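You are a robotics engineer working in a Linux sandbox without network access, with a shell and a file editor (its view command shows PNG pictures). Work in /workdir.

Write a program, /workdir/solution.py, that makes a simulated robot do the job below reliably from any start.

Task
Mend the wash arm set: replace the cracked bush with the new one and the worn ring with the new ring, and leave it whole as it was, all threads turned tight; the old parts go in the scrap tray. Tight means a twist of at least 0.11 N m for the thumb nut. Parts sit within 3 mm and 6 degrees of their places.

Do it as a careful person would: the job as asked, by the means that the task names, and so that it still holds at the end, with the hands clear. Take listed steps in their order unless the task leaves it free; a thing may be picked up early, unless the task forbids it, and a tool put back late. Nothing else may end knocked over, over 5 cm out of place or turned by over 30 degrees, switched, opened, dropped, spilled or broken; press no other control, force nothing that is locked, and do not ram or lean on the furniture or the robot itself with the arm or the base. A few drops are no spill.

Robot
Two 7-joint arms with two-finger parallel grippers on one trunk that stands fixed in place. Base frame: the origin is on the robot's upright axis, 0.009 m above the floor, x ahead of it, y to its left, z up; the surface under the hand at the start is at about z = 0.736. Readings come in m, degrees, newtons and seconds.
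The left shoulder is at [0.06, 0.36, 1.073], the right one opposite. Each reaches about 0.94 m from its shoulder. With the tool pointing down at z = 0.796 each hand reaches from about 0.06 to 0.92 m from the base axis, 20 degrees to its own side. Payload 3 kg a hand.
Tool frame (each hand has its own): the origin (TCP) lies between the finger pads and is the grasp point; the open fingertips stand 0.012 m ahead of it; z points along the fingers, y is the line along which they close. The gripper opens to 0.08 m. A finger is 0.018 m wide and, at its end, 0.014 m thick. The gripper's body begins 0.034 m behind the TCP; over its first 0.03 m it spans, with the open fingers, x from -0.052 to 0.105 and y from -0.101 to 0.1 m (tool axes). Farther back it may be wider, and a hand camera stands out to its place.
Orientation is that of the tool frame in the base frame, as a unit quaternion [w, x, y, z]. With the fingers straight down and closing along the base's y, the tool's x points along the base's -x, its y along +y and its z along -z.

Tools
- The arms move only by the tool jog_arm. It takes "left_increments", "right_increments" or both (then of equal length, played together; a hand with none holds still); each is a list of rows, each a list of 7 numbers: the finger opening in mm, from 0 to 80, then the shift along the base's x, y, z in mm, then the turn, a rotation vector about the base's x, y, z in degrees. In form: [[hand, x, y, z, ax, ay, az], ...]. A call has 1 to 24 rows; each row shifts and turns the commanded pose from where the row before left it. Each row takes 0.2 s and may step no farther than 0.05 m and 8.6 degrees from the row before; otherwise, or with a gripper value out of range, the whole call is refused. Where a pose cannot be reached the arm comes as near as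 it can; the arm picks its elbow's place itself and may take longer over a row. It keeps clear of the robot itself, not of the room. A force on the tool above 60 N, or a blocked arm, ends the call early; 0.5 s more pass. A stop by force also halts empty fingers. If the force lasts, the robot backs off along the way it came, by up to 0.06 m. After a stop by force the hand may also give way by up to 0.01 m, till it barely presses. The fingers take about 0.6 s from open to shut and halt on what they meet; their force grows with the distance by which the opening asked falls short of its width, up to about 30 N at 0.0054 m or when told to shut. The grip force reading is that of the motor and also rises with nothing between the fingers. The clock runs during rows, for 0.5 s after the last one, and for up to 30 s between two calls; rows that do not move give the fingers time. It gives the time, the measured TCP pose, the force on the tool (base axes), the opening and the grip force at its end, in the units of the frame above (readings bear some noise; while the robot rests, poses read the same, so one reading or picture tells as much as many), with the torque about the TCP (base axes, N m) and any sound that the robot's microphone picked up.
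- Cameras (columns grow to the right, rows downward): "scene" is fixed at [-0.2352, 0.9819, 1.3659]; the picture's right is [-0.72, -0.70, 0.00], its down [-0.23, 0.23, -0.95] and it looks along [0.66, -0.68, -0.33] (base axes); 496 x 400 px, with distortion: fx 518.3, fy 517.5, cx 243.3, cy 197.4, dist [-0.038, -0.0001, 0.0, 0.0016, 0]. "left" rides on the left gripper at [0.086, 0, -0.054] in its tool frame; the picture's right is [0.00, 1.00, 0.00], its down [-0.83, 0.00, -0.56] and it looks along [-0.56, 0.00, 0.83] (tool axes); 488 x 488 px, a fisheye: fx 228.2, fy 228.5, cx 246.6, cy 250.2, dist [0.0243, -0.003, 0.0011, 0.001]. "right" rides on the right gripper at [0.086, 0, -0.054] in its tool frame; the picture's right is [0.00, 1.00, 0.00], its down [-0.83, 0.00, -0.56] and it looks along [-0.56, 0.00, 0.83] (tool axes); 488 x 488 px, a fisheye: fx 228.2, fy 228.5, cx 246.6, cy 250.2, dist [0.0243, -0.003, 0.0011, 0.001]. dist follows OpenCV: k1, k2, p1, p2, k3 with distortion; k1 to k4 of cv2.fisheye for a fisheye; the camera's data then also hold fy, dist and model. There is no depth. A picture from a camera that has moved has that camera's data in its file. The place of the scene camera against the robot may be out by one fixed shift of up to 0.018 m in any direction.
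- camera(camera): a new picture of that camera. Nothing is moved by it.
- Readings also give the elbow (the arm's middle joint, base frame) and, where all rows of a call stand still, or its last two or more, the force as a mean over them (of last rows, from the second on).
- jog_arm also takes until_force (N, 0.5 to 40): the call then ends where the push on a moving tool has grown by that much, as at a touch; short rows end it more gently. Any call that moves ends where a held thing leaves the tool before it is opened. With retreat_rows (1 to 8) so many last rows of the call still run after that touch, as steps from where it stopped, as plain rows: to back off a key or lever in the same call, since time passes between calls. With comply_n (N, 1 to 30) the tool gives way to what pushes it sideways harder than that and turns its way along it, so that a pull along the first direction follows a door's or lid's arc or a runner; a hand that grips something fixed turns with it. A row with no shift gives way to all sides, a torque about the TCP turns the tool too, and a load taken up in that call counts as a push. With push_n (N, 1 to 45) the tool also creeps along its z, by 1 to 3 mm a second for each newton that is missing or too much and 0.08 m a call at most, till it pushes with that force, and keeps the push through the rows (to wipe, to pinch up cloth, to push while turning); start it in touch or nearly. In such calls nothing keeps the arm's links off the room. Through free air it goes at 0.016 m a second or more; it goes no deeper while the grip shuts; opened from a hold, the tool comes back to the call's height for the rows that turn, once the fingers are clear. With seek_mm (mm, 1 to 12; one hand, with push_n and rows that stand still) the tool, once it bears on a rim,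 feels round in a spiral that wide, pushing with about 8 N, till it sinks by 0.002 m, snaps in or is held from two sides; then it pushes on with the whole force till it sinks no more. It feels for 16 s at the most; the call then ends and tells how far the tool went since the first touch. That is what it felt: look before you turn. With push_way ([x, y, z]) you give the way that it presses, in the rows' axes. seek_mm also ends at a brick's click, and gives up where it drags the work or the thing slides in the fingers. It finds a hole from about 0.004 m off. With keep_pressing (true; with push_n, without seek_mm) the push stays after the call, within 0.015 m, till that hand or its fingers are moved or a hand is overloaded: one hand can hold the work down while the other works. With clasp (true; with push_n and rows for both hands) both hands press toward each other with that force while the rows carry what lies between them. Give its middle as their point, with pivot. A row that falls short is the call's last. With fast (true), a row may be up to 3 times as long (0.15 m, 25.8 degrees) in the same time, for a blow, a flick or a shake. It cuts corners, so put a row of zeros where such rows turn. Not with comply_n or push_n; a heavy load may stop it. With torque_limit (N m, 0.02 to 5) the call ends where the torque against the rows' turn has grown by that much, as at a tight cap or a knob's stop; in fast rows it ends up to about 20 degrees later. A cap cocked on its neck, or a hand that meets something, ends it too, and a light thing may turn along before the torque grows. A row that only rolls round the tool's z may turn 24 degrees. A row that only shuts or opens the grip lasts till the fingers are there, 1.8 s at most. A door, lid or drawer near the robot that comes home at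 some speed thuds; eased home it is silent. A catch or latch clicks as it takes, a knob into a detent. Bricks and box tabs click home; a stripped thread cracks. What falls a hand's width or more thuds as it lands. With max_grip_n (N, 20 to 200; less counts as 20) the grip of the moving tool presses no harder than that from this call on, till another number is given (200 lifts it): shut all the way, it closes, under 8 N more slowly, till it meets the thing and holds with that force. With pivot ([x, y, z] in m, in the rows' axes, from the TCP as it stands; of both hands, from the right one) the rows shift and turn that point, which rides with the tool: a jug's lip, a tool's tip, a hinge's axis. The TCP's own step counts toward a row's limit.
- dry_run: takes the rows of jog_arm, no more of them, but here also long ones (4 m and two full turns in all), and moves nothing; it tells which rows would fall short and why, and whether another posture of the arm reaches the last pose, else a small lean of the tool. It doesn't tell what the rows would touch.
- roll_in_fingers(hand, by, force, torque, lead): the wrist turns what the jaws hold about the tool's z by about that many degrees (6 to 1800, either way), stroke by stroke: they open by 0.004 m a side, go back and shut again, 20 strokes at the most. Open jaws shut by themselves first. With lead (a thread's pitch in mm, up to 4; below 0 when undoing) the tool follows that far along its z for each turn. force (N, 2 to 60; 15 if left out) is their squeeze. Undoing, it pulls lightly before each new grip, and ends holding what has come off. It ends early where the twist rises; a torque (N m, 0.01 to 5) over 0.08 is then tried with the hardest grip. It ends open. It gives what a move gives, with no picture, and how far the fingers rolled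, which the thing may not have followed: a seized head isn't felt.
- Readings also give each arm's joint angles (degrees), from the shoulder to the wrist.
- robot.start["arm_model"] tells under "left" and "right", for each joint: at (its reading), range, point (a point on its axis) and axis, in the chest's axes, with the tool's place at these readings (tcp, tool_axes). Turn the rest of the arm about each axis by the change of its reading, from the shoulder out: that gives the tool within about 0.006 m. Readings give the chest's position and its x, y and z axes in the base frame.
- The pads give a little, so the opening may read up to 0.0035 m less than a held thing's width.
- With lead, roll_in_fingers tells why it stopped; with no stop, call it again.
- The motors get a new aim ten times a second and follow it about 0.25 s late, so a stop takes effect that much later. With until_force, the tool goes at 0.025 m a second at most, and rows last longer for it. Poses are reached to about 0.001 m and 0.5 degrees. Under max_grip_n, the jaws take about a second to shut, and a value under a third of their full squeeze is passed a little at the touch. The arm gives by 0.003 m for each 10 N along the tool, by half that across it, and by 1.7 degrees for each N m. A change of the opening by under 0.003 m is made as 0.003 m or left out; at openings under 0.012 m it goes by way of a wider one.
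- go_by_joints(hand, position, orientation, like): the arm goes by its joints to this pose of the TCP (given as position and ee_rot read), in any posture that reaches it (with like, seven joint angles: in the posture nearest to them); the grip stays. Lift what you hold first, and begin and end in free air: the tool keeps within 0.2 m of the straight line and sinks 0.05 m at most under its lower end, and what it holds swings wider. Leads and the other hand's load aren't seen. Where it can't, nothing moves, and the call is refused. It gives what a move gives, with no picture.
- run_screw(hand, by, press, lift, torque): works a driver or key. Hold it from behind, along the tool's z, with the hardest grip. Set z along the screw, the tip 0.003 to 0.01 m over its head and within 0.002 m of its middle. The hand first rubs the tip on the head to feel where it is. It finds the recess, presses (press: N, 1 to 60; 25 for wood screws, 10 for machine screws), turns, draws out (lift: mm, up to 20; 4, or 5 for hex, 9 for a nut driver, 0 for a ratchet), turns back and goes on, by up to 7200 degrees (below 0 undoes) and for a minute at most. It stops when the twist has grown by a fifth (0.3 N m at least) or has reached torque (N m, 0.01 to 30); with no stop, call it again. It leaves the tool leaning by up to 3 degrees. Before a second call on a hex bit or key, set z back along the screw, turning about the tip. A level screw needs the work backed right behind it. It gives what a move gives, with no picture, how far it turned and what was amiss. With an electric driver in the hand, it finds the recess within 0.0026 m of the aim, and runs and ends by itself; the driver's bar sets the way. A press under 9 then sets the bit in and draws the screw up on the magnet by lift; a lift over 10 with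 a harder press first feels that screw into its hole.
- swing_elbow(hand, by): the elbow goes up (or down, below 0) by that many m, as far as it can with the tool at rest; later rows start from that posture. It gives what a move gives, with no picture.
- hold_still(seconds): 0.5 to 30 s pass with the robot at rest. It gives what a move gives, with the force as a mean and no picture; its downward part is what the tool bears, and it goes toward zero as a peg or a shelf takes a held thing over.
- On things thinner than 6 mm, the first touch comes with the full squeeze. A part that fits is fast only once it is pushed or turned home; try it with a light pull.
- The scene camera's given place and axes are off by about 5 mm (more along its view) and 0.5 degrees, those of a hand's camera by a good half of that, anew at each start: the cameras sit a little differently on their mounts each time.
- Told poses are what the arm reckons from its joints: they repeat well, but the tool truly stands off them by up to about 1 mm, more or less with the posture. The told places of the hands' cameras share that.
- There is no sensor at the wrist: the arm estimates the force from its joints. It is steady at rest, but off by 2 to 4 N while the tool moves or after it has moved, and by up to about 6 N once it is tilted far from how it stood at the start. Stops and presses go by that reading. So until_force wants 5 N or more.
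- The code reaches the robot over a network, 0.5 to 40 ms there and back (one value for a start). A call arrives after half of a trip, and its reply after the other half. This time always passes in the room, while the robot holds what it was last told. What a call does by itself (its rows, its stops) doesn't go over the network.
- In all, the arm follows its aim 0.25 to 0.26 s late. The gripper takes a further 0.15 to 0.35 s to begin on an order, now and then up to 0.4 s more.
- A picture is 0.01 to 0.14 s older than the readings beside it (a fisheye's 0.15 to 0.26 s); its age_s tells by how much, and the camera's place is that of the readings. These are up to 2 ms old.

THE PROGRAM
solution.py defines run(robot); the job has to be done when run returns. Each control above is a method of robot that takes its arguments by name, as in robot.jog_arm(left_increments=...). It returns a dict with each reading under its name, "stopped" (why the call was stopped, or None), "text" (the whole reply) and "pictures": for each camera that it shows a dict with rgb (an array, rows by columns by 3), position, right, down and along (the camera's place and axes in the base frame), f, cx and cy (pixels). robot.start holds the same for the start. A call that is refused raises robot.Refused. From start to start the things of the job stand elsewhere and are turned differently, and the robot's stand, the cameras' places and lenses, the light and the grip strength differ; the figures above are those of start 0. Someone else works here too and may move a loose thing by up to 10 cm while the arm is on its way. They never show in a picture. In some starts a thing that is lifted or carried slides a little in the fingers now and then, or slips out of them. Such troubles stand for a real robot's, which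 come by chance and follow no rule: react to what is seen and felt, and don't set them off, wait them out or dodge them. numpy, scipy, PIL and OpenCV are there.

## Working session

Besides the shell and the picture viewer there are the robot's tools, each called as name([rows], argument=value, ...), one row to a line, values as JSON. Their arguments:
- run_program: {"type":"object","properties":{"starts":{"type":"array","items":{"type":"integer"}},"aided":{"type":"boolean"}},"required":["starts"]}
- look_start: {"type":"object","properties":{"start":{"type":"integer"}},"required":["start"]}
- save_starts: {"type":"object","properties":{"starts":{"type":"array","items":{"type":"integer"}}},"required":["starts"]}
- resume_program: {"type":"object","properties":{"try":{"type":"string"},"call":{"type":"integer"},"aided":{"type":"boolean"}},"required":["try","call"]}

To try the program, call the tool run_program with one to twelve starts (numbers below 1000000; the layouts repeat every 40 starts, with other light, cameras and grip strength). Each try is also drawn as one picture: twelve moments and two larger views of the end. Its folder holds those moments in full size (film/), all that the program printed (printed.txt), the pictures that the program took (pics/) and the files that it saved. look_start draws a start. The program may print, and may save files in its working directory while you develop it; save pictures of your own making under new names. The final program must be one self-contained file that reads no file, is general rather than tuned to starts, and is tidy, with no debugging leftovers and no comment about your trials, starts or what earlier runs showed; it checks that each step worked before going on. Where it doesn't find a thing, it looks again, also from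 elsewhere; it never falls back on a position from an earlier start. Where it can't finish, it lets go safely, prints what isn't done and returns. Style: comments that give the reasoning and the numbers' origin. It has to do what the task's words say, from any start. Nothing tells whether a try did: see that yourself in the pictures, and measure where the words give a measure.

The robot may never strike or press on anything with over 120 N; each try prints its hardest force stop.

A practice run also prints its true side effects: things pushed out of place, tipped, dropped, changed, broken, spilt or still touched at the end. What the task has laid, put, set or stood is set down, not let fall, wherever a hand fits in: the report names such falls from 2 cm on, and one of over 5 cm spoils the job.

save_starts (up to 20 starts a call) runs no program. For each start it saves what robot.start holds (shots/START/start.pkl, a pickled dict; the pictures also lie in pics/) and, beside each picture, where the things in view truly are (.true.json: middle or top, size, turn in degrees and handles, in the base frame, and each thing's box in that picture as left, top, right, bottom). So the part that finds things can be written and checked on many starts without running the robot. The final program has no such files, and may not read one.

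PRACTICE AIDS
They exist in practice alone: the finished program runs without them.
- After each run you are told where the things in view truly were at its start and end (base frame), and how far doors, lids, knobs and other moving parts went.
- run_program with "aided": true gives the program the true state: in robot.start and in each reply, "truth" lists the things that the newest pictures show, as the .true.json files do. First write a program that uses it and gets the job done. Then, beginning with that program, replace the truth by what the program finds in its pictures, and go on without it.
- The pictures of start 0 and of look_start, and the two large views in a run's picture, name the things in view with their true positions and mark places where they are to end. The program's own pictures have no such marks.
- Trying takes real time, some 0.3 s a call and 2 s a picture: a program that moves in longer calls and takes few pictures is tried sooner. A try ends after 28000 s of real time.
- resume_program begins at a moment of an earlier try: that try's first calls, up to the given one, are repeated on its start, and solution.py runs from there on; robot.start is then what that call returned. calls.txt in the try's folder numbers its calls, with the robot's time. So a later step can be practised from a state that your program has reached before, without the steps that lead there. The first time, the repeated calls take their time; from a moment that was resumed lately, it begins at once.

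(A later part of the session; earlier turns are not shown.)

```bash
cd /workdir; sed -n 1,520p dev/sol.py
```

```text
"""Mend the wash arm set: swap its cracked bush and worn ring for the new ones.

The set is a stack on the spindle of a loose stand. From the foot up: bush, grey
wash arm, ring, steel rinse arm, thumb nut. The hand nearer to the stand strips the
stack and builds it up again. The other hand fetches and carries what the first
cannot reach; a part changes hands, or grips, by being laid down on the green board.

Everything is found in the hand cameras, by fitting the edges of a model to the
picture. Nothing is trusted to stay put: each part is looked at right before it is
gripped, and its place in the fingers is measured before it is set down.

Lengths are in mm, angles in degrees and forces in N. The sizes of the things were
measured in calibrated pictures; those of the hand come from the robot's data.
"""
import time
from dataclasses import dataclass, field, replace
from functools import cached_property, lru_cache
from itertools import islice
from typing import Callable, NamedTuple

import cv2
import numpy as np
from scipy.spatial.transform import Rotation

CARRY = 166        # TCP over the board in transit: a held part passes 10 over the nut
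CLOSE_LOOK = 55    # height over the grip from which a lying part is measured
LEAN = 47          # tool lean at which the palm passes the spindle to reach the bush
MARGIN = 3         # least gap planned to anything that is not to be touched
TOUCH = 7          # a touch: over the force estimate's error of 2 to 4 N
SETTLE = 0.45      # s: a picture is up to 0.26 s old, and the arm sways a little longer
PITCH = 1.25       # the stud's M8 thread
TIGHT = 0.25       # N m: the 0.11 asked for, and a margin for the wrist's estimate
RUNNING = 0.4      # N m that the estimate stays under on a running thread; the loose stand turns along at 0.9
STROKE = 264       # one turn of the wrist on the nut, of the 328 that its joint has
WRIST = 212        # from the TCP back to where the wrist's axes meet
STRETCH = 797      # from the shoulder to there; the arm is at its end at 805
MOVED = 130        # how far round its last place a thing is sought: it may have been moved by 100
ATTEMPTS = 8       # grips that one part may take on its way, changes of hand included

UP = np.array([0.0, 0.0, 1.0])


class Mishap(Exception):
    """A step went wrong in a way that a fresh look and another attempt can mend."""


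class Stuck(Exception):
    """The job cannot go on."""


class Buried(Stuck):
    """A part lies where no hand can grip it."""


# ---------------------------------------------------------------------------------
# Geometry
# ---------------------------------------------------------------------------------

def turn(x=0.0, y=0.0, z=0.0):
    """The matrix of a rotation vector."""
    return cv2.Rodrigues(np.radians([float(x), y, z]))[0]


def turn_vector(matrix):
    return Rotation.from_matrix(matrix).as_rotvec(degrees=True)


def wrap(angle, period=360):
    return (angle + period / 2) % period - period / 2


def apart(a, b):
    """Horizontal distance."""
    return np.linalg.norm(np.asarray(a)[..., :2] - np.asarray(b)[..., :2], axis=-1)


def grid(*axes):
    return np.stack(np.meshgrid(*axes, indexing="ij"), -1).reshape(-1, len(axes)).astype(float)


class Pose:
    """A frame: its origin p and its axes R."""

    def __init__(self, p=(0, 0, 0), R=np.eye(3)):
        self.p, self.R = np.array(p, float), R

    def world(self, points):
        return np.asarray(points, float) @ self.R.T + self.p

    def local(self, points):
        return (np.asarray(points, float) - self.p) @ self.R

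    def __matmul__(self, other):
        return Pose(self.world(other.p), self.R @ other.R)

    def inverse(self):
        return Pose(-self.p @ self.R, self.R.T)

    def nudged(self, by):
        """Shifted by by[:3] and turned by by[3:], both in its own axes."""
        return self @ Pose(by[:3], turn(*by[3:]))

    def toward(self, other, share):
        return Pose(self.p + share * (other.p - self.p), turn(*share * turn_vector(other.R @ self.R.T)) @ self.R)

    def differs(self, other, lever):
        """By how much the frames differ at the origin, or by their turn at the end of a lever."""
        turned = np.radians(np.linalg.norm(turn_vector(other.R @ self.R.T)))
        return max(np.linalg.norm(other.p - self.p), lever * turned)

    @property
    def yaw(self):
        return np.degrees(np.arctan2(-self.R[0, 1], self.R[1, 1]))

    @property
    def tilt(self):
        return np.degrees(np.arccos(np.clip(self.R[2, 2], -1, 1)))


def upright(p, yaw):
    return Pose(p, turn(z=yaw))


class Solid(NamedTuple):
    """A box, or the upright cylinder that fills it."""
    low: tuple
    high: tuple
    round: bool = False

    def gap(self, points):
        """How far points stay from it as they come down from above."""
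        low, high = np.array(self.low), np.array(self.high)
        off, half = abs(points[:, :2] - (low + high)[:2] / 2), (high - low)[:2] / 2
        beside = np.hypot(*off.T) - half[0] if self.round else (off - half).max(1)
        return np.maximum(beside, points[:, 2] - high[2]).min()

    def hides(self, eye, points):
        """Which of the points lie behind it."""
        rays = points - eye + 1e-9
        a, b = (self.low - eye) / rays, (self.high - eye) / rays
        enter, leave = np.minimum(a, b).max(-1), np.maximum(a, b).min(-1)
        return (enter < leave) & (0 < leave) & (leave < 0.99)

    def points(self):
        """Points throughout it, closer together than the spindle is thick."""
        if self.round:
            return np.vstack([circle(radius, z, 16)[:, :3] for z in (self.low[2], self.high[2])
                              for radius in np.arange(self.high[0], 0, -14)])
        return grid(*(np.linspace(a, b, int((b - a) / 14) + 2) for a, b in zip(self.low, self.high)))


def block(half_x, half_y, z0, z1):
    return Solid((-half_x, -half_y, z0), (half_x, half_y, z1))


def post(radius, z0, z1):
    return Solid((-radius, -radius, z0), (radius, radius, z1), True)


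# ---------------------------------------------------------------------------------
# Models. An outline is an array of edge points, each followed by the edge's
# direction, as seen from an eye. A thing's origin is the middle of its foot, and
# its x runs along its long side.
# ---------------------------------------------------------------------------------

def line(a, b, step=3.0):
    a, b = np.array(a, float), np.array(b, float)
    length = np.linalg.norm(b - a)
    count = max(2, int(length / step))
    along = (np.arange(count)[:, None] + 0.5) / count
    return np.hstack([a + along * (b - a), np.tile((b - a) / length, (count, 1))])


def circle(radius, z, count=48, x=0):
    angle = np.arange(count) * 2 * np.pi / count
    out = np.column_stack([np.cos(angle), np.sin(angle), np.zeros(count)])
    return np.hstack([radius * out + (x, 0, z), np.cross(UP, out)])


def both_ends(edges):
    """The edges, and the same again half a turn round."""
    edges = np.vstack(edges)
    return np.vstack([edges, edges * (-1, -1, 1, -1, -1, 1)])


def rectangle(x, y, z, step=4, corner=0):
    return both_ends([line((x, corner - y, z), (x, y - corner, z), step), line((x - corner, y, z), (corner - x, y, z), step)])


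def grazing(eye, radius, side):
    """Where a ray from the eye grazes a circle round the origin, in the plane."""
    angle = np.arctan2(eye[1], eye[0]) + side * np.arccos(min(1, radius / np.hypot(*eye)))
    return radius * np.array([np.cos(angle), np.sin(angle)])


def drum(eye, radius, z0, z1, bore):
    """An upright cylinder with a bore: its top, its flanks and the near side of its foot."""
    edges = [circle(radius, z1), circle(bore, z1, 24)]
    if np.hypot(*eye[:2]) > 1.5 * radius:
        foot = circle(radius, z0)
        edges.append(foot[foot[:, :2] @ eye[:2] > radius ** 2])
        for side in (1, -1):
            flank = grazing(eye[:2], radius, side)
            edges.append(line((*flank, z0), (*flank, z1), 2))
    return np.vstack(edges)


def rod(eye, stations, z0, z1, rounding):
    """The flanks of a level bar with rounded corners on either side of a hub; stations are (x, half width)."""
    edges = []
    for side in (1, -1):
        ends = []
        for x, half in stations:
            z = z0 + rounding if side * eye[1] > half else z1 - rounding
            corner = np.array([side * (half - rounding), z])
            ends.append((x, *(corner + grazing(eye[1:] - corner, rounding, -side))))
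        edges += [line(a, b, 4) for a, b in zip(ends, ends[1:])]
    return np.vstack(edges + [edge * (-1, 1, 1, -1, 1, 1) for edge in edges])


def wash_arm_outline(eye):
    edges = [rod(eye, [(26, 16.8), (60, 18.4), (145, 10.9)], 0, 18.1, 2.2), drum(eye, 25, 0, 28, 8.4)]
    for end in (149.8, -149.8):
        z = 2 if eye[0] / end > 1 else 16       # from beyond it, the lower corner stands out
        edges.append(line((end, -7, z), (end, 7, z), 1.2))
    for x, y in ((50, 0), (80, 3), (110, 0), (137, 3)):     # the nozzles' slots
        edges.append(both_ends([line((x + side, y - 3, 20.2), (x + side, y + 3, 20.2), 1.5) for side in (1, -1)]))
    return np.vstack(edges)


def rinse_arm_outline(eye):
    marks = [line((139.5, -5, 16), (139.5, 5, 16), 1)]
    marks += [circle(4.9, 16.5, 12, x) for x in (45, 78, 111)]  # the brass nozzles
    tubes, caps = rod(eye, [(20, 6.5), (128, 6.5)], 3.5, 16.5, 6.5), rod(eye, [(131, 7.5), (139, 7.5)], 2.5, 17.5, 3)
    return np.vstack([both_ends(marks), tubes, caps, drum(eye, 18, 0, 22, 8.4)])


def tray_outline(eye):
    """Its rim and the near side of its foot, without the round corners."""
    rim, foot = (rectangle(64, 48.8, z, corner=8) for z in (28.3, 3.5))
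    return np.vstack([rim, foot[np.cross(eye - foot[:, :3], foot[:, 3:])[:, 2] > 0]])


def board_outline(eye):
    return rectangle(*BOARD, 0, 12)


def finger_outline(opening):
    """The black pads and white fingers as the hand's own camera sees them, in tool axes."""
    ends = np.array([[(9, 9.2, -4), (9, 9.2, 8)], [(9, 14.1, -4), (9, 14.1, 8)],
                     [(9, 1, 9), (9, 8, 9)], [(-9, 1, -5.5), (-9, 7, -5.5)],
                     [(7, 9.2, -4.8), (-7, 9.2, -4.8)], [(9, 15.3, -6), (9, 24.9, -20)]])
    ends[..., 1] += opening / 2
    return np.vstack([line(*(pair * (1, side, 1)), 1.2) for pair in ends for side in (1, -1)])


def hand_solids(opening):
    """In tool axes: palm, wrist, the box opposite the camera, and the splayed fingers."""
    solids = [block(20, 102, -100, -33), block(45, 45, -200, -100),
              Solid((-53, -18, -100), (-20, 18, -44))]
    for side in (1, -1):
        for inner, outer, z0, z1 in ((0, 14.5, -5, 12), (3, 21, -14, -5), (9, 28, -33, -14)):
            y0, y1 = sorted(side * (opening / 2 + y) for y in (inner, outer))
            solids.append(Solid((-10, y0, z0), (10, y1, z1)))
    return solids


@lru_cache
def hand_points(opening):
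    camera = Solid((20, -24, -100), (112, 24, -46))
    return np.vstack([solid.points() for solid in hand_solids(opening) + [camera]])


@dataclass(eq=False)
class Thing:
    name: str
    outline: Callable
    solids: list
    patch: np.ndarray     # level points on its upper side that show its colour
    colour: tuple         # logs of red to green, blue to green and green to the board's
    long: bool = True     # whether its yaw matters
    pose: Pose = field(default=None, kw_only=True)
    doubt: float = field(default=10, kw_only=True)      # how far off that pose may be

    def facing(self, pose, yaw):
        """Of the poses that look like the given one, the nearest to yaw."""
        return pose @ Pose(R=turn(z=yaw + self.long * wrap(pose.yaw - yaw, 180) - pose.yaw))


@dataclass(eq=False)
class Part(Thing):
    width: float = 0      # between the jaws
    seat: float = 0       # its foot over the board when it sits on the spindle
    grip: float = 16      # TCP over its foot: the fingertips, 12 lower, stay off the board
    back: float = 0       # TCP from its bore, towards the camera
    lean: float = 0       # of the tool, at the spindle
    spare: tuple = ()     # further (back, width) by which to pull it out from beside the spindle
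    dropped: bool = False
    places: list = field(default_factory=list)      # where it has been brought to be laid down

    @property
    def height(self):
        return max(solid.high[2] for solid in self.solids)

    @cached_property
    def points(self):
        return np.vstack([solid.points() for solid in self.solids])


def round_part(name, colour, radius, height, bore=9, neck=0, **handling):
    return Part(name, lambda eye: drum(eye, radius, neck, height, bore), [post(radius, 0, height)],
                circle((radius + bore) / 2, height, 16)[:, :3], colour, False, 2 * radius, **handling)


def make_bush(name, colour):
    return round_part(name, colour, 21, 16, seat=40, grip=16.5, lean=LEAN)


def make_ring(name, colour):
    # Any lower, and the palm would stand on the stud while the ring is in its seat.
    return round_part(name, colour, 15, 14, seat=84, grip=16.5)


def make_nut():
    return round_part("thumb nut", (0.02, -0.02, -1.0), 18, 18, bore=4, neck=5, seat=SHAFT)


def make_wash_arm():
    # Its hub sits too deep for the fingers, so it is held by a blade, so far out
    # that the box on the hand's back passes the spindle by 8.
    patch = both_ends([line((30, y, 17), (140, y, 17), 12) for y in (-8, 8)])[:, :3]
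    return Part("grey wash arm", wash_arm_outline, [post(25, 0, 28), block(150, 19, 2, 22)], patch,
                (-0.03, 0.03, -0.15), width=38, seat=56, grip=14.5, back=69, spare=((100, 31),))


def make_rinse_arm():
    # Steel mirrors whatever is round it; only the brass nozzles have a colour of their own.
    patch = both_ends([circle(2, 18, 4, x) for x in (45, 78, 111)])[:, :3]
    return Part("steel rinse arm", rinse_arm_outline, [post(18, 0, 22), block(140, 8, 0, 21)], patch,
                (0.19, -0.87, -0.33), width=36, seat=98, grip=15, spare=((30, 13), (61, 13), (95, 13)))


def make_stand():
    base = rectangle(*PLATE)
    # The plate counts as lower than it is by the margin, so that what lies on it can be gripped.
    return Thing("stand", lambda eye: base, [block(75, 60, 0, PLATE[2] - MARGIN), post(14, 0, 40), post(8, 0, STUD)],
                 rectangle(66, 50, PLATE[2], 12)[:, :3], (0.02, -0.05, 0.2))


def make_whole_set():
    """The stand with all on it, known by its plate and its nut."""
    stand, nut = make_stand(), make_nut()

    def outline(eye):
        return np.vstack([stand.outline(eye), nut.outline(eye - nut.seat * UP) + (0, 0, nut.seat, 0, 0, 0)])

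    return replace(stand, outline=outline, solids=[post(21, 13, 98), block(150, 19, 58, 78), block(140, 8, 98, 119)])


def make_tray():
    walls = [Solid((-65, y, 0), (65, y + 4, 30)) for y in (-50, 46)]
    walls += [Solid((x, -50, 0), (x + 4, 50, 30)) for x in (-65, 61)]
    return Thing("scrap tray", tray_outline, walls, grid(range(-54, 55, 12), range(-40, 41, 10), [29]), (0.75, -0.17, -0.65))


BOARD = np.array([175, 440])    # half sizes of the green board; its x points away from the robot
BOARD_THICKNESS = 6
BOARD_COLOUR = (-0.39, -0.29)   # its logs of red and blue to green where grey things look grey
PLATE = (74.3, 58.8, 12.4)      # half sizes and height of the top of the stand's plate, inside its bevel
SHAFT, STUD = 121, 133          # heights at which the spindle's shaft and its thread end
TRAY_FLOOR = 4
DIM = 0.1                       # likeness of colour that will do in the shadow of the hand
# Other things stand behind the board and beside it, so the hand keeps out of there.
OFF_LIMITS = [Solid((178, -250, 0), (500, 250, 280)), Solid((-100, -800, 0), (300, -435, 150))]


# ---------------------------------------------------------------------------------
# Vision
# ---------------------------------------------------------------------------------

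def sample(image, pixels):
    pixels = np.asarray(pixels, np.float32)
    values = cv2.remap(image, pixels.reshape(len(pixels), -1, 2), None, cv2.INTER_LINEAR)
    return values.reshape(pixels.shape[:-1] + image.shape[2:])


def gradients(image):
    return cv2.Scharr(image, -1, 1, 0) / 32, cv2.Scharr(image, -1, 0, 1) / 32


def edge_directions(log_image, blur):
    """Each pixel's edge direction as cosine and sine of twice its angle.

    Contrast beyond 3 % a pixel counts no more, so that faint edges weigh as much as
    glaring ones, and grain next to nothing.
    """
    gx, gy = gradients(log_image)
    tensor = np.dstack([(gy * gy - gx * gx).sum(2), -2 * (gx * gy).sum(2), (gx * gx + gy * gy).sum(2)])
    tensor = cv2.GaussianBlur(tensor, (0, 0), blur)
    return tensor[..., :2] / (tensor[..., 2:] + 0.03 ** 2)


def doubled(directions):
    angle = 2 * np.arctan2(directions[..., 1], directions[..., 0])
    return np.stack([np.cos(angle), np.sin(angle)], -1)


def is_green(log_colours):
    red, green, blue = np.moveaxis(log_colours, -1, 0)
    return (green - red > 0.14) & (green - blue > 0.1) & (green > np.log(45))


class View:
    """A picture from a hand's camera. mount corrects the camera's told place, in tool axes."""

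    def __init__(self, picture, tool):
        self.lens, self.tool = picture, tool
        self.hand = []      # the hand's own solids, as far as they are to hide things
        axes = np.column_stack([picture["right"], picture["down"], picture["along"]])
        self.told = tool.inverse() @ Pose(1000 * np.asarray(picture["position"]), axes)
        self.set_mount(Pose())
        image = cv2.GaussianBlur(np.asarray(picture["rgb"], np.float32), (0, 0), 0.7)
        self.gradients = gradients(image)
        self.log = np.log(image + 5)
        # Exposure and colour cast change from picture to picture; the board is the reference.
        green = self.log[is_green(self.log)]
        self.grey = (np.median(green, 0) - np.insert(BOARD_COLOUR, 1, 0) if len(green) > 2000
                     else np.log([140.0] * 3))

    def set_mount(self, mount):
        self.mount, self.camera = mount, self.tool @ mount @ self.told

    def project(self, points):
        lens, seen = self.lens, self.camera.local(points)
        off_axis = np.hypot(seen[..., 0], seen[..., 1]) + 1e-9
        angle = np.arctan2(off_axis, seen[..., 2])
        scale = angle * np.polyval([*lens["dist"][::-1], 1], angle ** 2) / off_axis
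        return seen[..., :2] * scale[..., None] * (lens["f"], lens["fy"]) + (lens["cx"], lens["cy"])

    def sees(self, points, blockers=()):
        """Which points lie in the image circle, behind neither the hand nor a (pose, solids)."""
        pixels, size = self.project(points), len(self.log)
        seen = (apart(pixels, (self.lens["cx"], self.lens["cy"])) < 0.52 * size)
        seen &= (abs(pixels - size / 2) < size / 2 - 4).all(-1)
        for pose, solids in [(self.tool, self.hand), *blockers]:
            eye, local = pose.local(self.camera.p), pose.local(points[seen])
            seen[seen] = ~np.any([solid.hides(eye, local) for solid in solids], 0)
        return seen

    def likeness(self, log_colours, colour):
        """From 0 to 1. Strong colours vary more with the light, and brightness most."""
        red, green, blue = np.moveaxis(log_colours - self.grey, -1, 0)
        spread = [0.13 + 0.25 * np.hypot(*colour[:2])] * 2 + [0.45 + 0.3 * abs(colour[2])]
        off = (np.stack([red - green, blue - green, green], -1) - colour) / spread
        return np.exp(-0.5 * (off ** 2).sum(-1))

    @cached_property
    def edge_field(self):
        return edge_directions(self.log, 1.3)

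    def best_shift(self, edges, pose, shifts):
        """Of the shifts in tool axes, the one at which the edges run most like the picture's: (agreement, pose)."""
        shifts = shifts @ self.tool.R.T
        points = pose.world(edges[:, :3]) + shifts[:, None]
        pixels = self.project(points)
        expected = doubled(self.project(points + 0.1 * edges[:, 3:] @ pose.R.T) - pixels)
        agreement = (sample(self.edge_field, pixels) * expected).sum(-1).mean(1)
        return agreement.max(), Pose(pose.p + shifts[agreement.argmax()], pose.R)

    def nearest_edges(self, points, directions, reach):
        """For each model point the best edge within reach pixels: its pixel, normal and weight."""
        pixels = self.project(points)
        normals = (self.project(points + 0.1 * directions) - pixels)[:, ::-1] * (-1, 1)
        normals /= np.linalg.norm(normals, axis=1, keepdims=True) + 1e-12
        offsets = np.arange(-reach - 0.5, reach + 0.6, 0.5)
        across = pixels[:, None] + offsets[:, None] * normals[:, None]
        slope = sum(sample(g, across) * normals[:, None, k, None] for k, g in enumerate(self.gradients))
        slope = cv2.GaussianBlur(np.linalg.norm(slope, axis=-1), (3, 1), 0)
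        before, at, after = slope[:, :-2], slope[:, 1:-1], slope[:, 2:]
        peaks = at * ((at > before) & (at >= after)) * np.exp(-(offsets[1:-1] / reach) ** 2)
        peak = np.arange(len(points)), peaks.argmax(1)
        before, at, after, found = before[peak], at[peak], after[peak], peaks[peak] > 0
        offset = offsets[peak[1] + 1] + found * 0.25 * (before - after) / np.minimum(before - 2 * at + after, -1e-6)
        # Grain makes slopes of 1 to 2 grey levels a pixel.
        return pixels + offset[:, None] * normals, normals, found * at ** 2 / (at ** 2 + 2.5 ** 2)

    def plan(self, centre, radius, cell):
        """A level square of points round centre, the colours seen there and which are seen."""
        axis = np.arange(-(radius // cell), radius // cell + 1) * cell
        points = centre + np.dstack([*np.meshgrid(axis, axis), np.zeros((len(axis),) * 2)])
        seen = cv2.resize(np.float32(self.sees(points[::3, ::3])), points.shape[:2]) > 0.9
        return points, sample(self.log, self.project(points)), seen

    def candidates(self, thing, centre, radius, allowed, count=6):
        """Likely poses of an upright thing at allowed places within radius of centre, at centre's height.

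        The picture is flattened onto the level of the thing's upper side. There it
        looks the same wherever it lies, so one template of edges and colour finds it.
        """
        cell, level = 2.0, thing.patch[0, 2]
        edges = thing.outline(np.array([0.1, 0, 1000]))
        edges = edges[abs(edges[:, 2] - level) < 7]
        rim = int(np.hypot(*edges[:, :2].T).max() / cell) + 1
        points, colours, seen = self.plan(centre + level * UP, radius + rim * cell, cell)
        layers = np.dstack([edge_directions(colours, 0.7), self.likeness(colours, thing.colour)])
        layers = np.float32(layers * seen[..., None])
        yaws = np.arange(0, 180, 2.0) if thing.long else [self.tool.yaw]
        scores = []
        for yaw in yaws:
            template, axes = np.zeros((2 * rim + 1, 2 * rim + 1, 3), np.float32), turn(z=yaw)
            x, y = np.rint(edges[:, :3] @ axes.T / cell).astype(int).T[:2] + rim
            np.add.at(template[..., :2], (y, x), doubled(edges[:, 3:] @ axes.T) / len(edges))
            x, y = np.rint(thing.patch @ axes.T / cell).astype(int).T[:2] + rim
            np.add.at(template[..., 2], (y, x), 0.6 / len(x))
            scores.append(cv2.matchTemplate(layers, template, cv2.TM_CCORR))
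        score, best_yaw, points = np.max(scores, 0), np.argmax(scores, 0), points[rim:-rim, rim:-rim]
        score[~allowed(points)] = -1
        poses = []
        for _ in range(count):
            at = np.unravel_index(score.argmax(), score.shape)
```

```bash
cd /workdir; sed -n 520,1080p dev/sol.py
```

```text
            at = np.unravel_index(score.argmax(), score.shape)
            poses.append(upright(points[at] - level * UP, yaws[best_yaw[at]]))
            score[apart(points, points[at]) < 12] = -1
        return poses


class Fit(NamedTuple):
    pose: Pose
    match: float      # the share of the visible outline that lies on an edge
    visible: float    # the share of the outline that is in view


def fit(views, outline, pose, play, solids=(), blockers=(), reaches=(8, 5, 3, 2), mount_play=(0,) * 6):
    """Move an outline onto the edges in the views.

    play is the expected error of pose, as three shifts and three turns in its own axes;
    0 fixes one. mount_play frees the views' mount in the same way. solids are the
    thing's own, which hide parts of its outline. Each round looks for edges in a
    narrower band, and edges that disagree with the rest lose their weight.
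    """
    play, mounts = np.array([*play, *mount_play], float), [view.mount for view in views]
    free, state, pairs = np.flatnonzero(play), np.zeros(12), []

    def misses(state):
        placed = pose.nudged(state[:6])
        for view, mount in zip(views, mounts):
            view.set_mount(mount.nudged(state[6:]))
        return np.concatenate([((view.project(placed.world(points)) - pixels) * normals).sum(1)
                               for view, points, pixels, normals, _ in pairs])

    for reach in reaches:
        placed, pairs, shares = pose.nudged(state[:6]), [], []
        for view in views:
            edges = outline(placed.local(view.camera.p))
            seen = view.sees(placed.world(edges[:, :3]), [*blockers, (placed, solids)])
            shares.append(seen.mean())
            if seen.sum() > 12:
                points, directions = edges[seen, :3], edges[seen, 3:] @ placed.R.T
                pairs.append((view, points, *view.nearest_edges(placed.world(points), directions, reach)))
        if not pairs:
            return Fit(placed, 0, 0)
        strength, miss = np.concatenate([pair[-1] for pair in pairs]), misses(state)
        slopes = np.column_stack([(misses(state + 0.05 * np.eye(12)[k]) - miss) / 0.05 for k in free])
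        step = np.zeros(len(free))
        for scale in np.geomspace(reach / 2, max(0.5, reach / 6), 6):
            weighted = slopes.T * strength / (1 + ((miss + slopes @ step) / scale) ** 2) ** 2
            step = -np.linalg.solve(weighted @ slopes + np.diag(play[free] ** -2),
                                    weighted @ miss + state[free] / play[free] ** 2)
        state[free] += step
        miss = misses(state)
    return Fit(pose.nudged(state[:6]), np.mean(strength * np.exp(-miss ** 2)), np.mean(shares))


def sight_fingers(view, opening):
    """Where the fingers appear to be, as a nudge of the tool, or None if they can't be made out.

    The camera sits up to 8 mm off its told place. The fingers are always in the picture
    and their true place is known, so they tell that error.
    """
    edges = finger_outline(opening)
    shifts = grid(np.arange(-9, 10, 3), np.arange(-9, 10), np.arange(-9, 10)) @ turn(y=36).T  # x along the view
    _, guess = view.best_shift(edges, view.tool, shifts)
    found = fit([view], lambda eye: edges, guess, (3, 3, 3, 0.3, 0, 0.3), reaches=(4, 3, 2))
    seen = view.tool.inverse() @ found.pose
    return np.append(seen.p, turn_vector(seen.R)) if found.match > 0.7 else None


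def find_board(views, height):
    """The board's pose (origin in the middle of its top), from a rough height; or None."""
    green = False
    for view in views:
        points, colours, seen = view.plan(np.array([650, 0, height]), 750, 5)
        green = green | (seen & is_green(colours))
    green = cv2.morphologyEx(np.uint8(green), cv2.MORPH_OPEN, np.ones((3, 3)))
    count, labels, stats, _ = cv2.connectedComponentsWithStats(green)
    fits = []
    for label in 1 + np.argsort(-stats[1:, cv2.CC_STAT_AREA])[:2]:
        middle, _, angle = cv2.minAreaRect(np.float32(points[labels == label][:, :2]))
        fits.append(fit(views, board_outline, upright((*middle, height), wrap(angle, 90)),
                        (20, 20, 20, 0, 0, 5), reaches=(16, 12, 8, 5, 3)))
    found = max(fits, key=lambda found: found.match, default=None)
    return found.pose if found and found.match > 0.35 else None


# ---------------------------------------------------------------------------------
# Motion
# ---------------------------------------------------------------------------------

@dataclass(frozen=True)
class Aim:
    """A place of the TCP. Upright, the camera looks along yaw; lean lifts the camera's side."""
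    p: np.ndarray
    yaw: float
    lean: float = 0

    @property
    def tool(self):
        return Pose(self.p, turn(z=self.yaw) @ turn(y=self.lean + 180))

    def at(self, z):
        return replace(self, p=np.append(self.p[:2], z))

    def raised(self, by):
        return self.at(self.p[2] + by)


class Hand:
    """One arm: its latest readings, what it holds, and its moves."""

    def __init__(self, robot, side):
        self.robot, self.side = robot, side
        self.sign = 1 if side == "left" else -1
        self.shoulder = np.array([60.0, 360 * self.sign, 1073])
        self.jaws = 80            # the opening asked for
        self.part = None          # what it holds
        self.hold = None          # that part's pose in tool axes
        self.span = None          # and its width where it is held
        self.resting = False
        self.mount = Pose()
        self.sightings = []       # of the fingers, for the mount
        self.calibrated = False
        self.read(robot.start)

    def read(self, reply, sent=None, way=np.zeros(3)):
        """Take in the readings after a call that was to bring the tool along way to the pose sent.

        Rows add to the commanded pose, round which the tool strays by 0.5. That pose is
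        not told, so it is kept track of; rows from the measured one would add the strays up.
        """
        w, x, y, z = reply[f"{self.side}_ee_rot"]
        self.tool = Pose(1000 * np.array(reply[f"{self.side}_position"]), Rotation.from_quat([x, y, z, w]).as_matrix())
        self.opening = 1000 * reply[f"{self.side}_opening"]
        self.stopped = reply.get("stopped") or ""
        fell_short = any("out of reach" in key for key in reply)
        if sent and (self.stopped or fell_short):
            sent = Pose(sent.p + way * (way @ (self.tool.p - sent.p)), sent.R)
            sent = sent if sent.differs(self.tool, 100) < 3 else None
        self.sent = sent or self.tool
        if self.part:
            self.part.pose = self.tool @ self.hold
            if self.opening < self.span - 6:     # the pads give by 3.5 at most
                part, self.part = self.part, None
                part.dropped = True
                raise Mishap(f"the {part.name} slipped out of the fingers")
        if fell_short:
            raise Mishap(f"the {self.side} hand fell short")

    def yaw_at(self, p, roll):
        """The yaw at p with the wrist rolled so far from the arm's line; it rolls from -219 to 109."""
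        out = p - self.shoulder
        return np.degrees(np.arctan2(out[1], out[0])) + self.sign * roll

    def posed(self, aim):
        """The tool's pose at an aim. At arm's length it points outward by up to 4 degrees, which gains 15."""
        tool = aim.tool
        out = tool.world((0, 0, -WRIST)) - self.shoulder
        stretch = np.linalg.norm(out)
        by = np.clip(np.degrees((stretch - STRETCH) / WRIST), 0, 4)
        return Pose(tool.p, turn(*by * np.cross(out / stretch, UP)) @ tool.R)

    def aim_at(self, p, offset, yaw, lean=0):
        """The aim that brings the point offset, in tool axes, to p."""
        rough = Aim(p - Aim(p, yaw, lean).tool.R @ offset, yaw, lean)
        return replace(rough, p=p - self.posed(rough).R @ offset)

    @property
    def aim(self):
        middle = self.yaw_at(self.sent.p, -55)
        yaw = middle + wrap(self.sent.yaw - middle)
        x, _, z = turn(z=-yaw) @ self.sent.R[:, 2]
        lean = np.degrees(np.arctan2(-x, -z))
        return Aim(self.sent.p, yaw, next((usual for usual in (0, LEAN) if abs(lean - usual) < 7), lean))

    def view(self, picture):
        """A picture of this hand's camera as a View; the first few also calibrate the mount."""
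        view = View(picture, self.tool)
        if not self.calibrated and self.opening > 50:
            sighting = sight_fingers(view, self.opening)
            if sighting is not None:
                self.sightings.append(sighting)
                self.mount = Pose().nudged(np.median(self.sightings, 0)).inverse()
                self.calibrated = len(self.sightings) == 4
        view.hand = hand_solids(self.opening)
        view.set_mount(self.mount)
        return view

    def look(self):
        time.sleep(SETTLE)
        return self.view(self.robot.camera(camera=self.side)["pictures"][self.side])

    def rows(self, route, step, swing):
        """Rows through the aims of a route, none longer than step or turning more than swing."""
        rows, start, last = [], self.aim, self.sent
        for end in route:
            askew = turn_vector(last.R @ self.posed(start).R.T)
            tilts = sum(self.posed(aim).differs(aim.tool, 180 / np.pi) for aim in (start, end))
            turns = np.hypot(end.yaw - start.yaw, end.lean - start.lean) + np.linalg.norm(askew)
            count = 1 + int(max(np.linalg.norm(end.p - start.p) / step, turns / (swing - min(tilts, swing / 2))))
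            for share in np.arange(1, count + 1) / count:
                tool = self.posed(Aim(start.p + share * (end.p - start.p), start.yaw + share * (end.yaw - start.yaw),
                                      start.lean + share * (end.lean - start.lean)))
                tool.R = turn(*(1 - share) * askew) @ tool.R
                rows.append([self.jaws, *(tool.p - last.p), *turn_vector(tool.R @ last.R.T)])
                last = tool
            start = end
        return np.array(rows)

    def can_reach(self, route):
        reply = self.robot.dry_run(**{f"{self.side}_increments": self.rows(route, 200, 30)[:24].tolist()})
        return "every row is in reach" in reply["text"]

    def jog(self, rows, **options):
        rows, sent = np.array(rows, float), self.sent
        for row in rows:
            sent = Pose(sent.p + row[1:4], turn(*row[4:]) @ sent.R)
        self.resting = False
        reply = self.robot.jog_arm(**{f"{self.side}_increments": rows.tolist()}, **options)
        self.read(reply, sent, rows[-1, 1:4] / (np.linalg.norm(rows[-1, 1:4]) + 1e-6))

    def go(self, *route, step=42):
        """Through free air."""
        rows = self.rows(route, step, 8.4)
        for first in range(0, len(rows), 24):
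            self.jog(rows[first:first + 24])
            if self.stopped:
                raise Mishap(f"the {self.side} hand was stopped: {self.stopped}")
        self.catch_up()

    def catch_up(self):
        """Where nothing holds the tool back, a difference of over 1 is an error in keeping track."""
        self.sent = self.sent.toward(self.tool, 1 - 1 / max(1.2, self.sent.differs(self.tool, 100)))

    def lower(self, *route):
        """Down among the things, at 0.1 m/s: should it meet one, the late stop adds at most 40 N to the 60."""
        self.go(*route, step=20)

    def feel(self, *route, force=TOUCH):
        """Slowly, up to a touch. Tells whether there was one."""
        rows = self.rows(route, 20, 4)
        self.jog(rows, until_force=force)
        behind, way = self.tool.p - self.sent.p, rows[-1, 1:4]
        if self.stopped or -behind @ way <= 3 * np.linalg.norm(way):
            return bool(self.stopped)
        # At full stretch the arm gives by 1 mm a newton, so it can be held back without a stop.
        self.jog([[self.jaws, *behind, 0, 0, 0]])
        return True

    def seek(self):
        """Press down lightly, feeling round in a spiral, till what is held sinks over what it bears on."""
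        still = {f"{self.side}_increments": [[self.jaws, 0, 0, 0, 0, 0, 0]]}
        self.read(self.robot.jog_arm(**still, push_n=8, push_way=[0, 0, -1], seek_mm=4))

    def set_jaws(self, opening):
        self.jaws = opening
        self.jog([[opening, 0, 0, 0, 0, 0, 0]])

    def grasp(self, part, span):
        self.set_jaws(0)
        if not -4 < self.opening - span < 3:
            raise Mishap(f"the jaws shut to {self.opening:.0f} mm, not on the {part.name}")
        self.take(part, span)

    def take(self, part, span):
        """Note that the part is held. The jaws centre what they grip by its middle."""
        self.part, self.span = part, span
        self.hold = self.tool.inverse() @ part.facing(part.pose, self.tool.yaw)
        if not part.back:
            self.hold.p[1] = 0

    def release(self, room):
        self.part.dropped, self.part = False, None
        self.set_jaws(self.span + room)

    def roll(self, opening, by, rise, **options):
        """Set the jaws, then roll about the tool's axis, in rows of the 24 degrees allowed for that."""
        self.jaws, count = opening, int(abs(by) / 23.9) + 1
        row = [opening, 0, 0, rise / count, *-self.sent.R[:, 2] * by / count]
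        self.jog([[opening, 0, 0, 0, 0, 0, 0]] + [row] * count, **options)
        if opening:
            self.catch_up()


# ---------------------------------------------------------------------------------
# The work place: where things are, and where there is room
# ---------------------------------------------------------------------------------

class Find(NamedTuple):
    score: float      # 1 if all of the thing is in view, and agrees in edges and colour
    pose: Pose
    doubt: float


def best(finds):
    return max(filter(None, finds), key=lambda found: found.score, default=None)


class Bench:
    def __init__(self, board):
        self.board = board
        self.stand, self.tray = make_stand(), make_tray()
        self.nut, self.rinse_arm, self.wash_arm = make_nut(), make_rinse_arm(), make_wash_arm()
        self.old_bush = make_bush("cracked bush", (0.24, -0.5, -0.1))
        self.old_ring = make_ring("worn ring", (0.09, -0.4, 0.15))
        self.new_bush = make_bush("new bush", (0, 0, 0.4))
        self.new_ring = make_ring("new ring", (-0.38, 0.35, -0.15))
        self.things = [self.stand, self.tray, self.nut, self.rinse_arm, self.wash_arm,
                       self.old_bush, self.old_ring, self.new_bush, self.new_ring]
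        self.stack = []           # the parts on the spindle, from the foot up

    def overhang(self, p):
        """How far p lies beyond the board's nearest edge, and the way out across that edge."""
        local = self.board.local(p)[:2]
        axis = (abs(local) - BOARD).argmax()
        return abs(local[axis]) - BOARD[axis], np.sign(local[axis]) * self.board.R[:, axis]

    def floor(self, p):
        """The height of the tray's floor, the stand's plate, the board or the table under p."""
        if self.in_tray(p):
            return self.board.p[2] + TRAY_FLOOR
        if (abs(self.stand.pose.local(p)[:2]) < PLATE[:2]).all():
            return self.board.p[2] + PLATE[2]
        return self.board.p[2] - BOARD_THICKNESS * (self.overhang(p)[0] > 0)

    def grounded(self, thing, pose):
        return upright((*pose.p[:2], self.floor(pose.p) if isinstance(thing, Part) else self.board.p[2]), pose.yaw)

    def ways_to_lie(self, thing, pose):
        """How a thing may lie at about that pose: at the board's edge on it, beside it or tipped over it."""
        flat, (beyond, out) = self.grounded(thing, pose), self.overhang(pose.p)
        if thing.long or not -10 < beyond < thing.width / 2 + 10:
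            return [flat]
        beyond = np.clip(beyond, 0, thing.width / 2)
        slope, on_board = BOARD_THICKNESS / (beyond + thing.width / 2), np.append(pose.p[:2], self.board.p[2])
        return [Pose(on_board, flat.R), Pose(on_board - BOARD_THICKNESS * UP, flat.R),
                Pose(on_board - beyond * slope * UP, turn(*np.degrees(np.arctan(slope)) * np.cross(UP, out)) @ flat.R)]

    def may_lie_at(self, thing, p):
        """Stand and tray are on the board or overhang its front; parts may also lie before or beside it."""
        x, y, _ = np.moveaxis(self.board.local(p), -1, 0)
        if isinstance(thing, Part):
            return x < BOARD[0] - 15
        return (-BOARD[0] - 20 < x) & (x < BOARD[0] - 45) & (abs(y) < BOARD[1])

    def in_tray(self, p):
        return bool(self.tray.pose) and (abs(self.tray.pose.local(p)[:2]) < (55, 40)).all()

    def seat(self, part):
        return self.stand.pose @ Pose(part.seat * UP)

    def place(self, thing, pose):
        if thing is self.stand:
            for part in self.stack:
                part.pose = pose @ thing.pose.inverse() @ part.pose
        thing.pose = pose

    def blockers(self, *but):
        return [(thing.pose, thing.solids) for thing in self.things if thing.pose and thing not in but]

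    def gap(self, points, blockers):
        """The least distance of points to the blockers and to what is off limits."""
        return min(solid.gap(upright(pose.p, pose.yaw).local(points))
                   for pose, solids in [*blockers, (self.board, OFF_LIMITS)] for solid in solids)

    def confirm(self, view, thing, guesses, play, least_likeness=0.25):
        """The best Find from any of the guesses that agrees in edges and colour, or None."""
        finds, blockers = [], self.blockers(thing)
        for guess in guesses:
            pose, match, visible = fit([view], thing.outline, guess, play, thing.solids, blockers)
            patch = pose.world(thing.patch)
            patch = patch[view.sees(patch, blockers)]
            if match > 0.4 and visible > 0.3 and len(patch):
                likeness = view.likeness(sample(view.log, view.project(patch)), thing.colour).mean()
                # A ray that is a little off misses by more the longer and the flatter it is.
                doubt = (0.5 + (np.linalg.norm(pose.p - view.camera.p) / 200) ** 2) / visible
                if likeness > least_likeness:
                    finds.append(Find(match + 0.3 * (likeness - 1) + 0.2 * (visible - 1), pose, doubt))
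        return best(finds)

    def find(self, view, thing, radius):
        """The Find of a thing that stands or lies, or None.

        It is sought where it was and, unless it is plain to see there, within radius.
        """
        def guesses(pose):
            top, eye = thing.patch.mean(0), view.camera.p
            ray = pose.world(top) - eye
            return [Pose(way.p + eye + ray * (way.world(top) - eye)[2] / ray[2] - way.world(top), way.R)
                    for way in self.ways_to_lie(thing, pose)]     # each moved so that its top stays on the ray

        def plausible(found):
            # One corner of the stand or the tray looks like the next, so a turn has to be earned.
            turned = abs(wrap(found.pose.yaw - thing.pose.yaw, 180)) if thing.long and thing.pose else 0
            return found._replace(score=found.score - 0.05 - 0.15 * turned / 90)

        tilt = 2 * (not thing.long)
        play = (5, 5, isinstance(thing, Part), tilt, tilt, 5 * thing.long)
        found = thing.pose and self.confirm(view, thing, guesses(thing.pose), play)
        if not found or found.score < 0.68:
            centre = np.append((thing.pose or self.board).p[:2], self.board.p[2])
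            for candidate in view.candidates(thing, centre, radius, lambda p: self.may_lie_at(thing, p)):
                other = self.confirm(view, thing, guesses(candidate), play)
                # Clutter can pass for a small outline more easily than for a long one.
                if other and other.score > (0.32 if thing.long else 0.44):
                    found = best([found, plausible(other)])
        return found and found._replace(pose=thing.facing(found.pose, (thing.pose or found.pose).yaw))

    def find_held(self, view, part):
        """The Find of a part in the fingers, or None. Between flat pads it can only slide and pitch."""
        hold, eye = view.tool.inverse() @ part.pose, part.pose.local(view.camera.p)
        edges = part.outline(eye)
        edges = edges[view.sees(part.pose.world(edges[:, :3]), [(part.pose, part.solids)])]
        # The leaning hand sees a round part nearly along its axis, where its pitch does not show.
        shows_pitch = part.long or np.hypot(*eye[:2]) > 0.5 * eye[2]
        slides = grid(np.arange(-9, 10, 1.5), [0], np.arange(-6, 19, 1.5))
        trials = [view.best_shift(edges, view.tool @ Pose(R=turn(y=pitch)) @ hold, slides)
                  for pitch in (range(-36, 37, 3) if shows_pitch else [0])]
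        guesses = [pose for _, pose in sorted(trials, key=lambda trial: -trial[0])[:8]]
        play = (3, 0.3, 3, 0.5, 8 if shows_pitch else 0.5, 1.5 * part.long)
        stayed = self.confirm(view, part, [part.pose], play, DIM)
        slid = self.confirm(view, part, guesses, play, DIM)
        return slid if slid and not (stayed and stayed.score > slid.score - 0.03) else stayed

    def locate(self, thing, *views, radius=MOVED):
        """Measure a thing anew, in the view that shows it best; tells whether it was found."""
        found = best(self.find(view, thing, radius) for view in views)
        if found:
            self.place(thing, found.pose)
            thing.doubt = found.doubt
        return bool(found)

    def follow(self, thing, view):
        """Like locate, but unless the thing has plainly moved, what was known keeps its weight."""
        found = self.find(view, thing, MOVED)
        if found:
            _, pose, doubt = found
            if pose.differs(thing.pose, 100 * thing.long) > 1.5 * doubt:
                thing.doubt = MOVED
            self.place(thing, thing.pose.toward(pose, thing.doubt ** 2 / (thing.doubt ** 2 + doubt ** 2)))
            thing.doubt = min(thing.doubt, doubt)
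        return bool(found)

    def locate_on_spindle(self, view, part, heights):
        """Update a part that is on the spindle, with its foot at about one of the heights."""
        turned = wrap(part.pose.yaw - self.stand.pose.yaw, 180)
        for yaws in ([0, -8, 8], range(15, 166, 6)) if part.long else ([0],):
            guesses = [self.stand.pose @ upright(height * UP, wrap(turned + yaw, 180)) for height in heights for yaw in yaws]
            # The bores have up to 1 mm of play on the spindle.
            found = self.confirm(view, part, guesses, (0.5, 0.5, 2, 0, 0, 5 * part.long), DIM)
            if found and apart(found.pose.p, self.stand.pose.p) < 6:
                part.pose = found.pose
                return True
        return False

    def refresh(self, view, *but):
        """Keep up with all that lies near the hand and in plain view."""
        for thing in self.things:
            if thing.pose and thing not in (*self.stack, *but) and apart(thing.pose.p, view.tool.p) < 300:
                blockers = self.blockers(thing, *(self.stack if thing is self.stand else ()))
                if view.sees(thing.pose.world(thing.patch), blockers).mean() > 0.8:
                    self.follow(thing, view)


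# ---------------------------------------------------------------------------------
# The job
# ---------------------------------------------------------------------------------

class Job:
    def __init__(self, robot):
        self.robot = robot
        self.hands = [Hand(robot, "left"), Hand(robot, "right")]
        self.bench = None
        self.main = None          # the hand that works at the spindle

    def steps(self):
        return [
            ("find the set, the new parts and the tray", self.survey),
            ("take the thumb nut off", lambda: self.lay_aside(self.bench.nut)),
            ("take the rinse arm off", lambda: self.lay_aside(self.bench.rinse_arm)),
            ("put the worn ring in the tray", lambda: self.scrap(self.bench.old_ring)),
            ("take the wash arm off", lambda: self.lay_aside(self.bench.wash_arm)),
            ("put the cracked bush in the tray", lambda: self.scrap(self.bench.old_bush)),
            ("fit the new bush", lambda: self.mount(self.bench.new_bush)),
            ("lay the new ring ready", lambda: self.lay_ready(self.bench.new_ring)),
            ("lay the thumb nut ready", lambda: self.lay_ready(self.bench.nut)),
            ("put the wash arm back", lambda: self.mount(self.bench.wash_arm)),
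            ("fit the new ring", lambda: self.mount(self.bench.new_ring)),
            ("put the rinse arm back", lambda: self.mount(self.bench.rinse_arm)),
            ("screw the thumb nut on tight", lambda: self.mount(self.bench.nut)),
            ("check that the rinse arm is still in line", lambda: self.line_up(self.bench.rinse_arm)),
            ("check that the old parts are still in the tray", self.check_tray),
        ]

    # ----- getting about

    @property
    def carry(self):
        return self.bench.board.p[2] + CARRY

    def along_board(self, hand):
        """The yaw at which the hand's camera is on its own side and looks along the board."""
        return self.bench.board.yaw - 90 * hand.sign

    def nearer_hand(self, thing):
        return min(self.hands, key=lambda hand: apart(hand.shoulder, thing.pose.p))

    def route(self, hand, aim, start=None):
        """Up, over and to the aim at carrying height or above."""
        start, aim = start or hand.aim, aim.at(max(aim.p[2], self.carry))
        route = [start.at(self.carry)] if start.p[2] < self.carry - 3 else []

        def drawn_in(point):
            # Upright, the tool reaches 800; leaning it has to start well inside that.
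            out = (point.p - hand.shoulder) * min(1, 700 / apart(point.p, hand.shoulder))
            return Aim(hand.shoulder + out, point.yaw).at(self.carry + 10)

        if start.lean > LEAN / 2 > aim.lean:
            route.append(drawn_in(start))
        elif start.lean < LEAN / 2 < aim.lean:
            route.append(drawn_in(aim))
        elif hand.part and hand.part.long and abs(aim.yaw - start.yaw) > 10:
            route.append(replace(start.at(self.carry), yaw=aim.yaw))     # swing it where it lay
        return route + [aim]

    def rest(self, hand):
        """Out to the hand's own side, 300 over the board, clear of the work and the other arm."""
        if not hand.resting:
            hand.go(*self.route(hand, Aim(np.array([400, 530 * hand.sign, self.carry + 134]), 0)))
            hand.resting = True

    def travel(self, hand, aim):
        for other in self.hands:
            if other is not hand:
                self.rest(other)
        hand.go(*self.route(hand, aim))

    def first_in_reach(self, options, deeper=0):
        """The first (hand, aim, ...) that the arm can go down to, or so much deeper, and come back from; or None."""
        for option in options:
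            hand, aim = option[:2]
            for other in self.hands:
                if other is not hand:
                    self.rest(other)
            back = self.route(hand, replace(aim, lean=0), aim)[:-1]
            if hand.can_reach(self.route(hand, aim) + [aim.raised(-deeper)] + back):
                return option
        return None

    # ----- looking

    def survey(self):
        views = [hand.view(self.robot.start["pictures"][hand.side]) for hand in self.hands]
        whole = make_whole_set()
        for x in (500, 620, 400, None):
            # The table is told to be at about 736; the fit finds the board's true height.
            board = find_board(views, 750)
            if board:
                self.bench = bench = Bench(board)
                if bench.locate(whole, *views, radius=300):
                    break
            if x is None:
                raise Stuck("the board with the stand is not to be seen")
```

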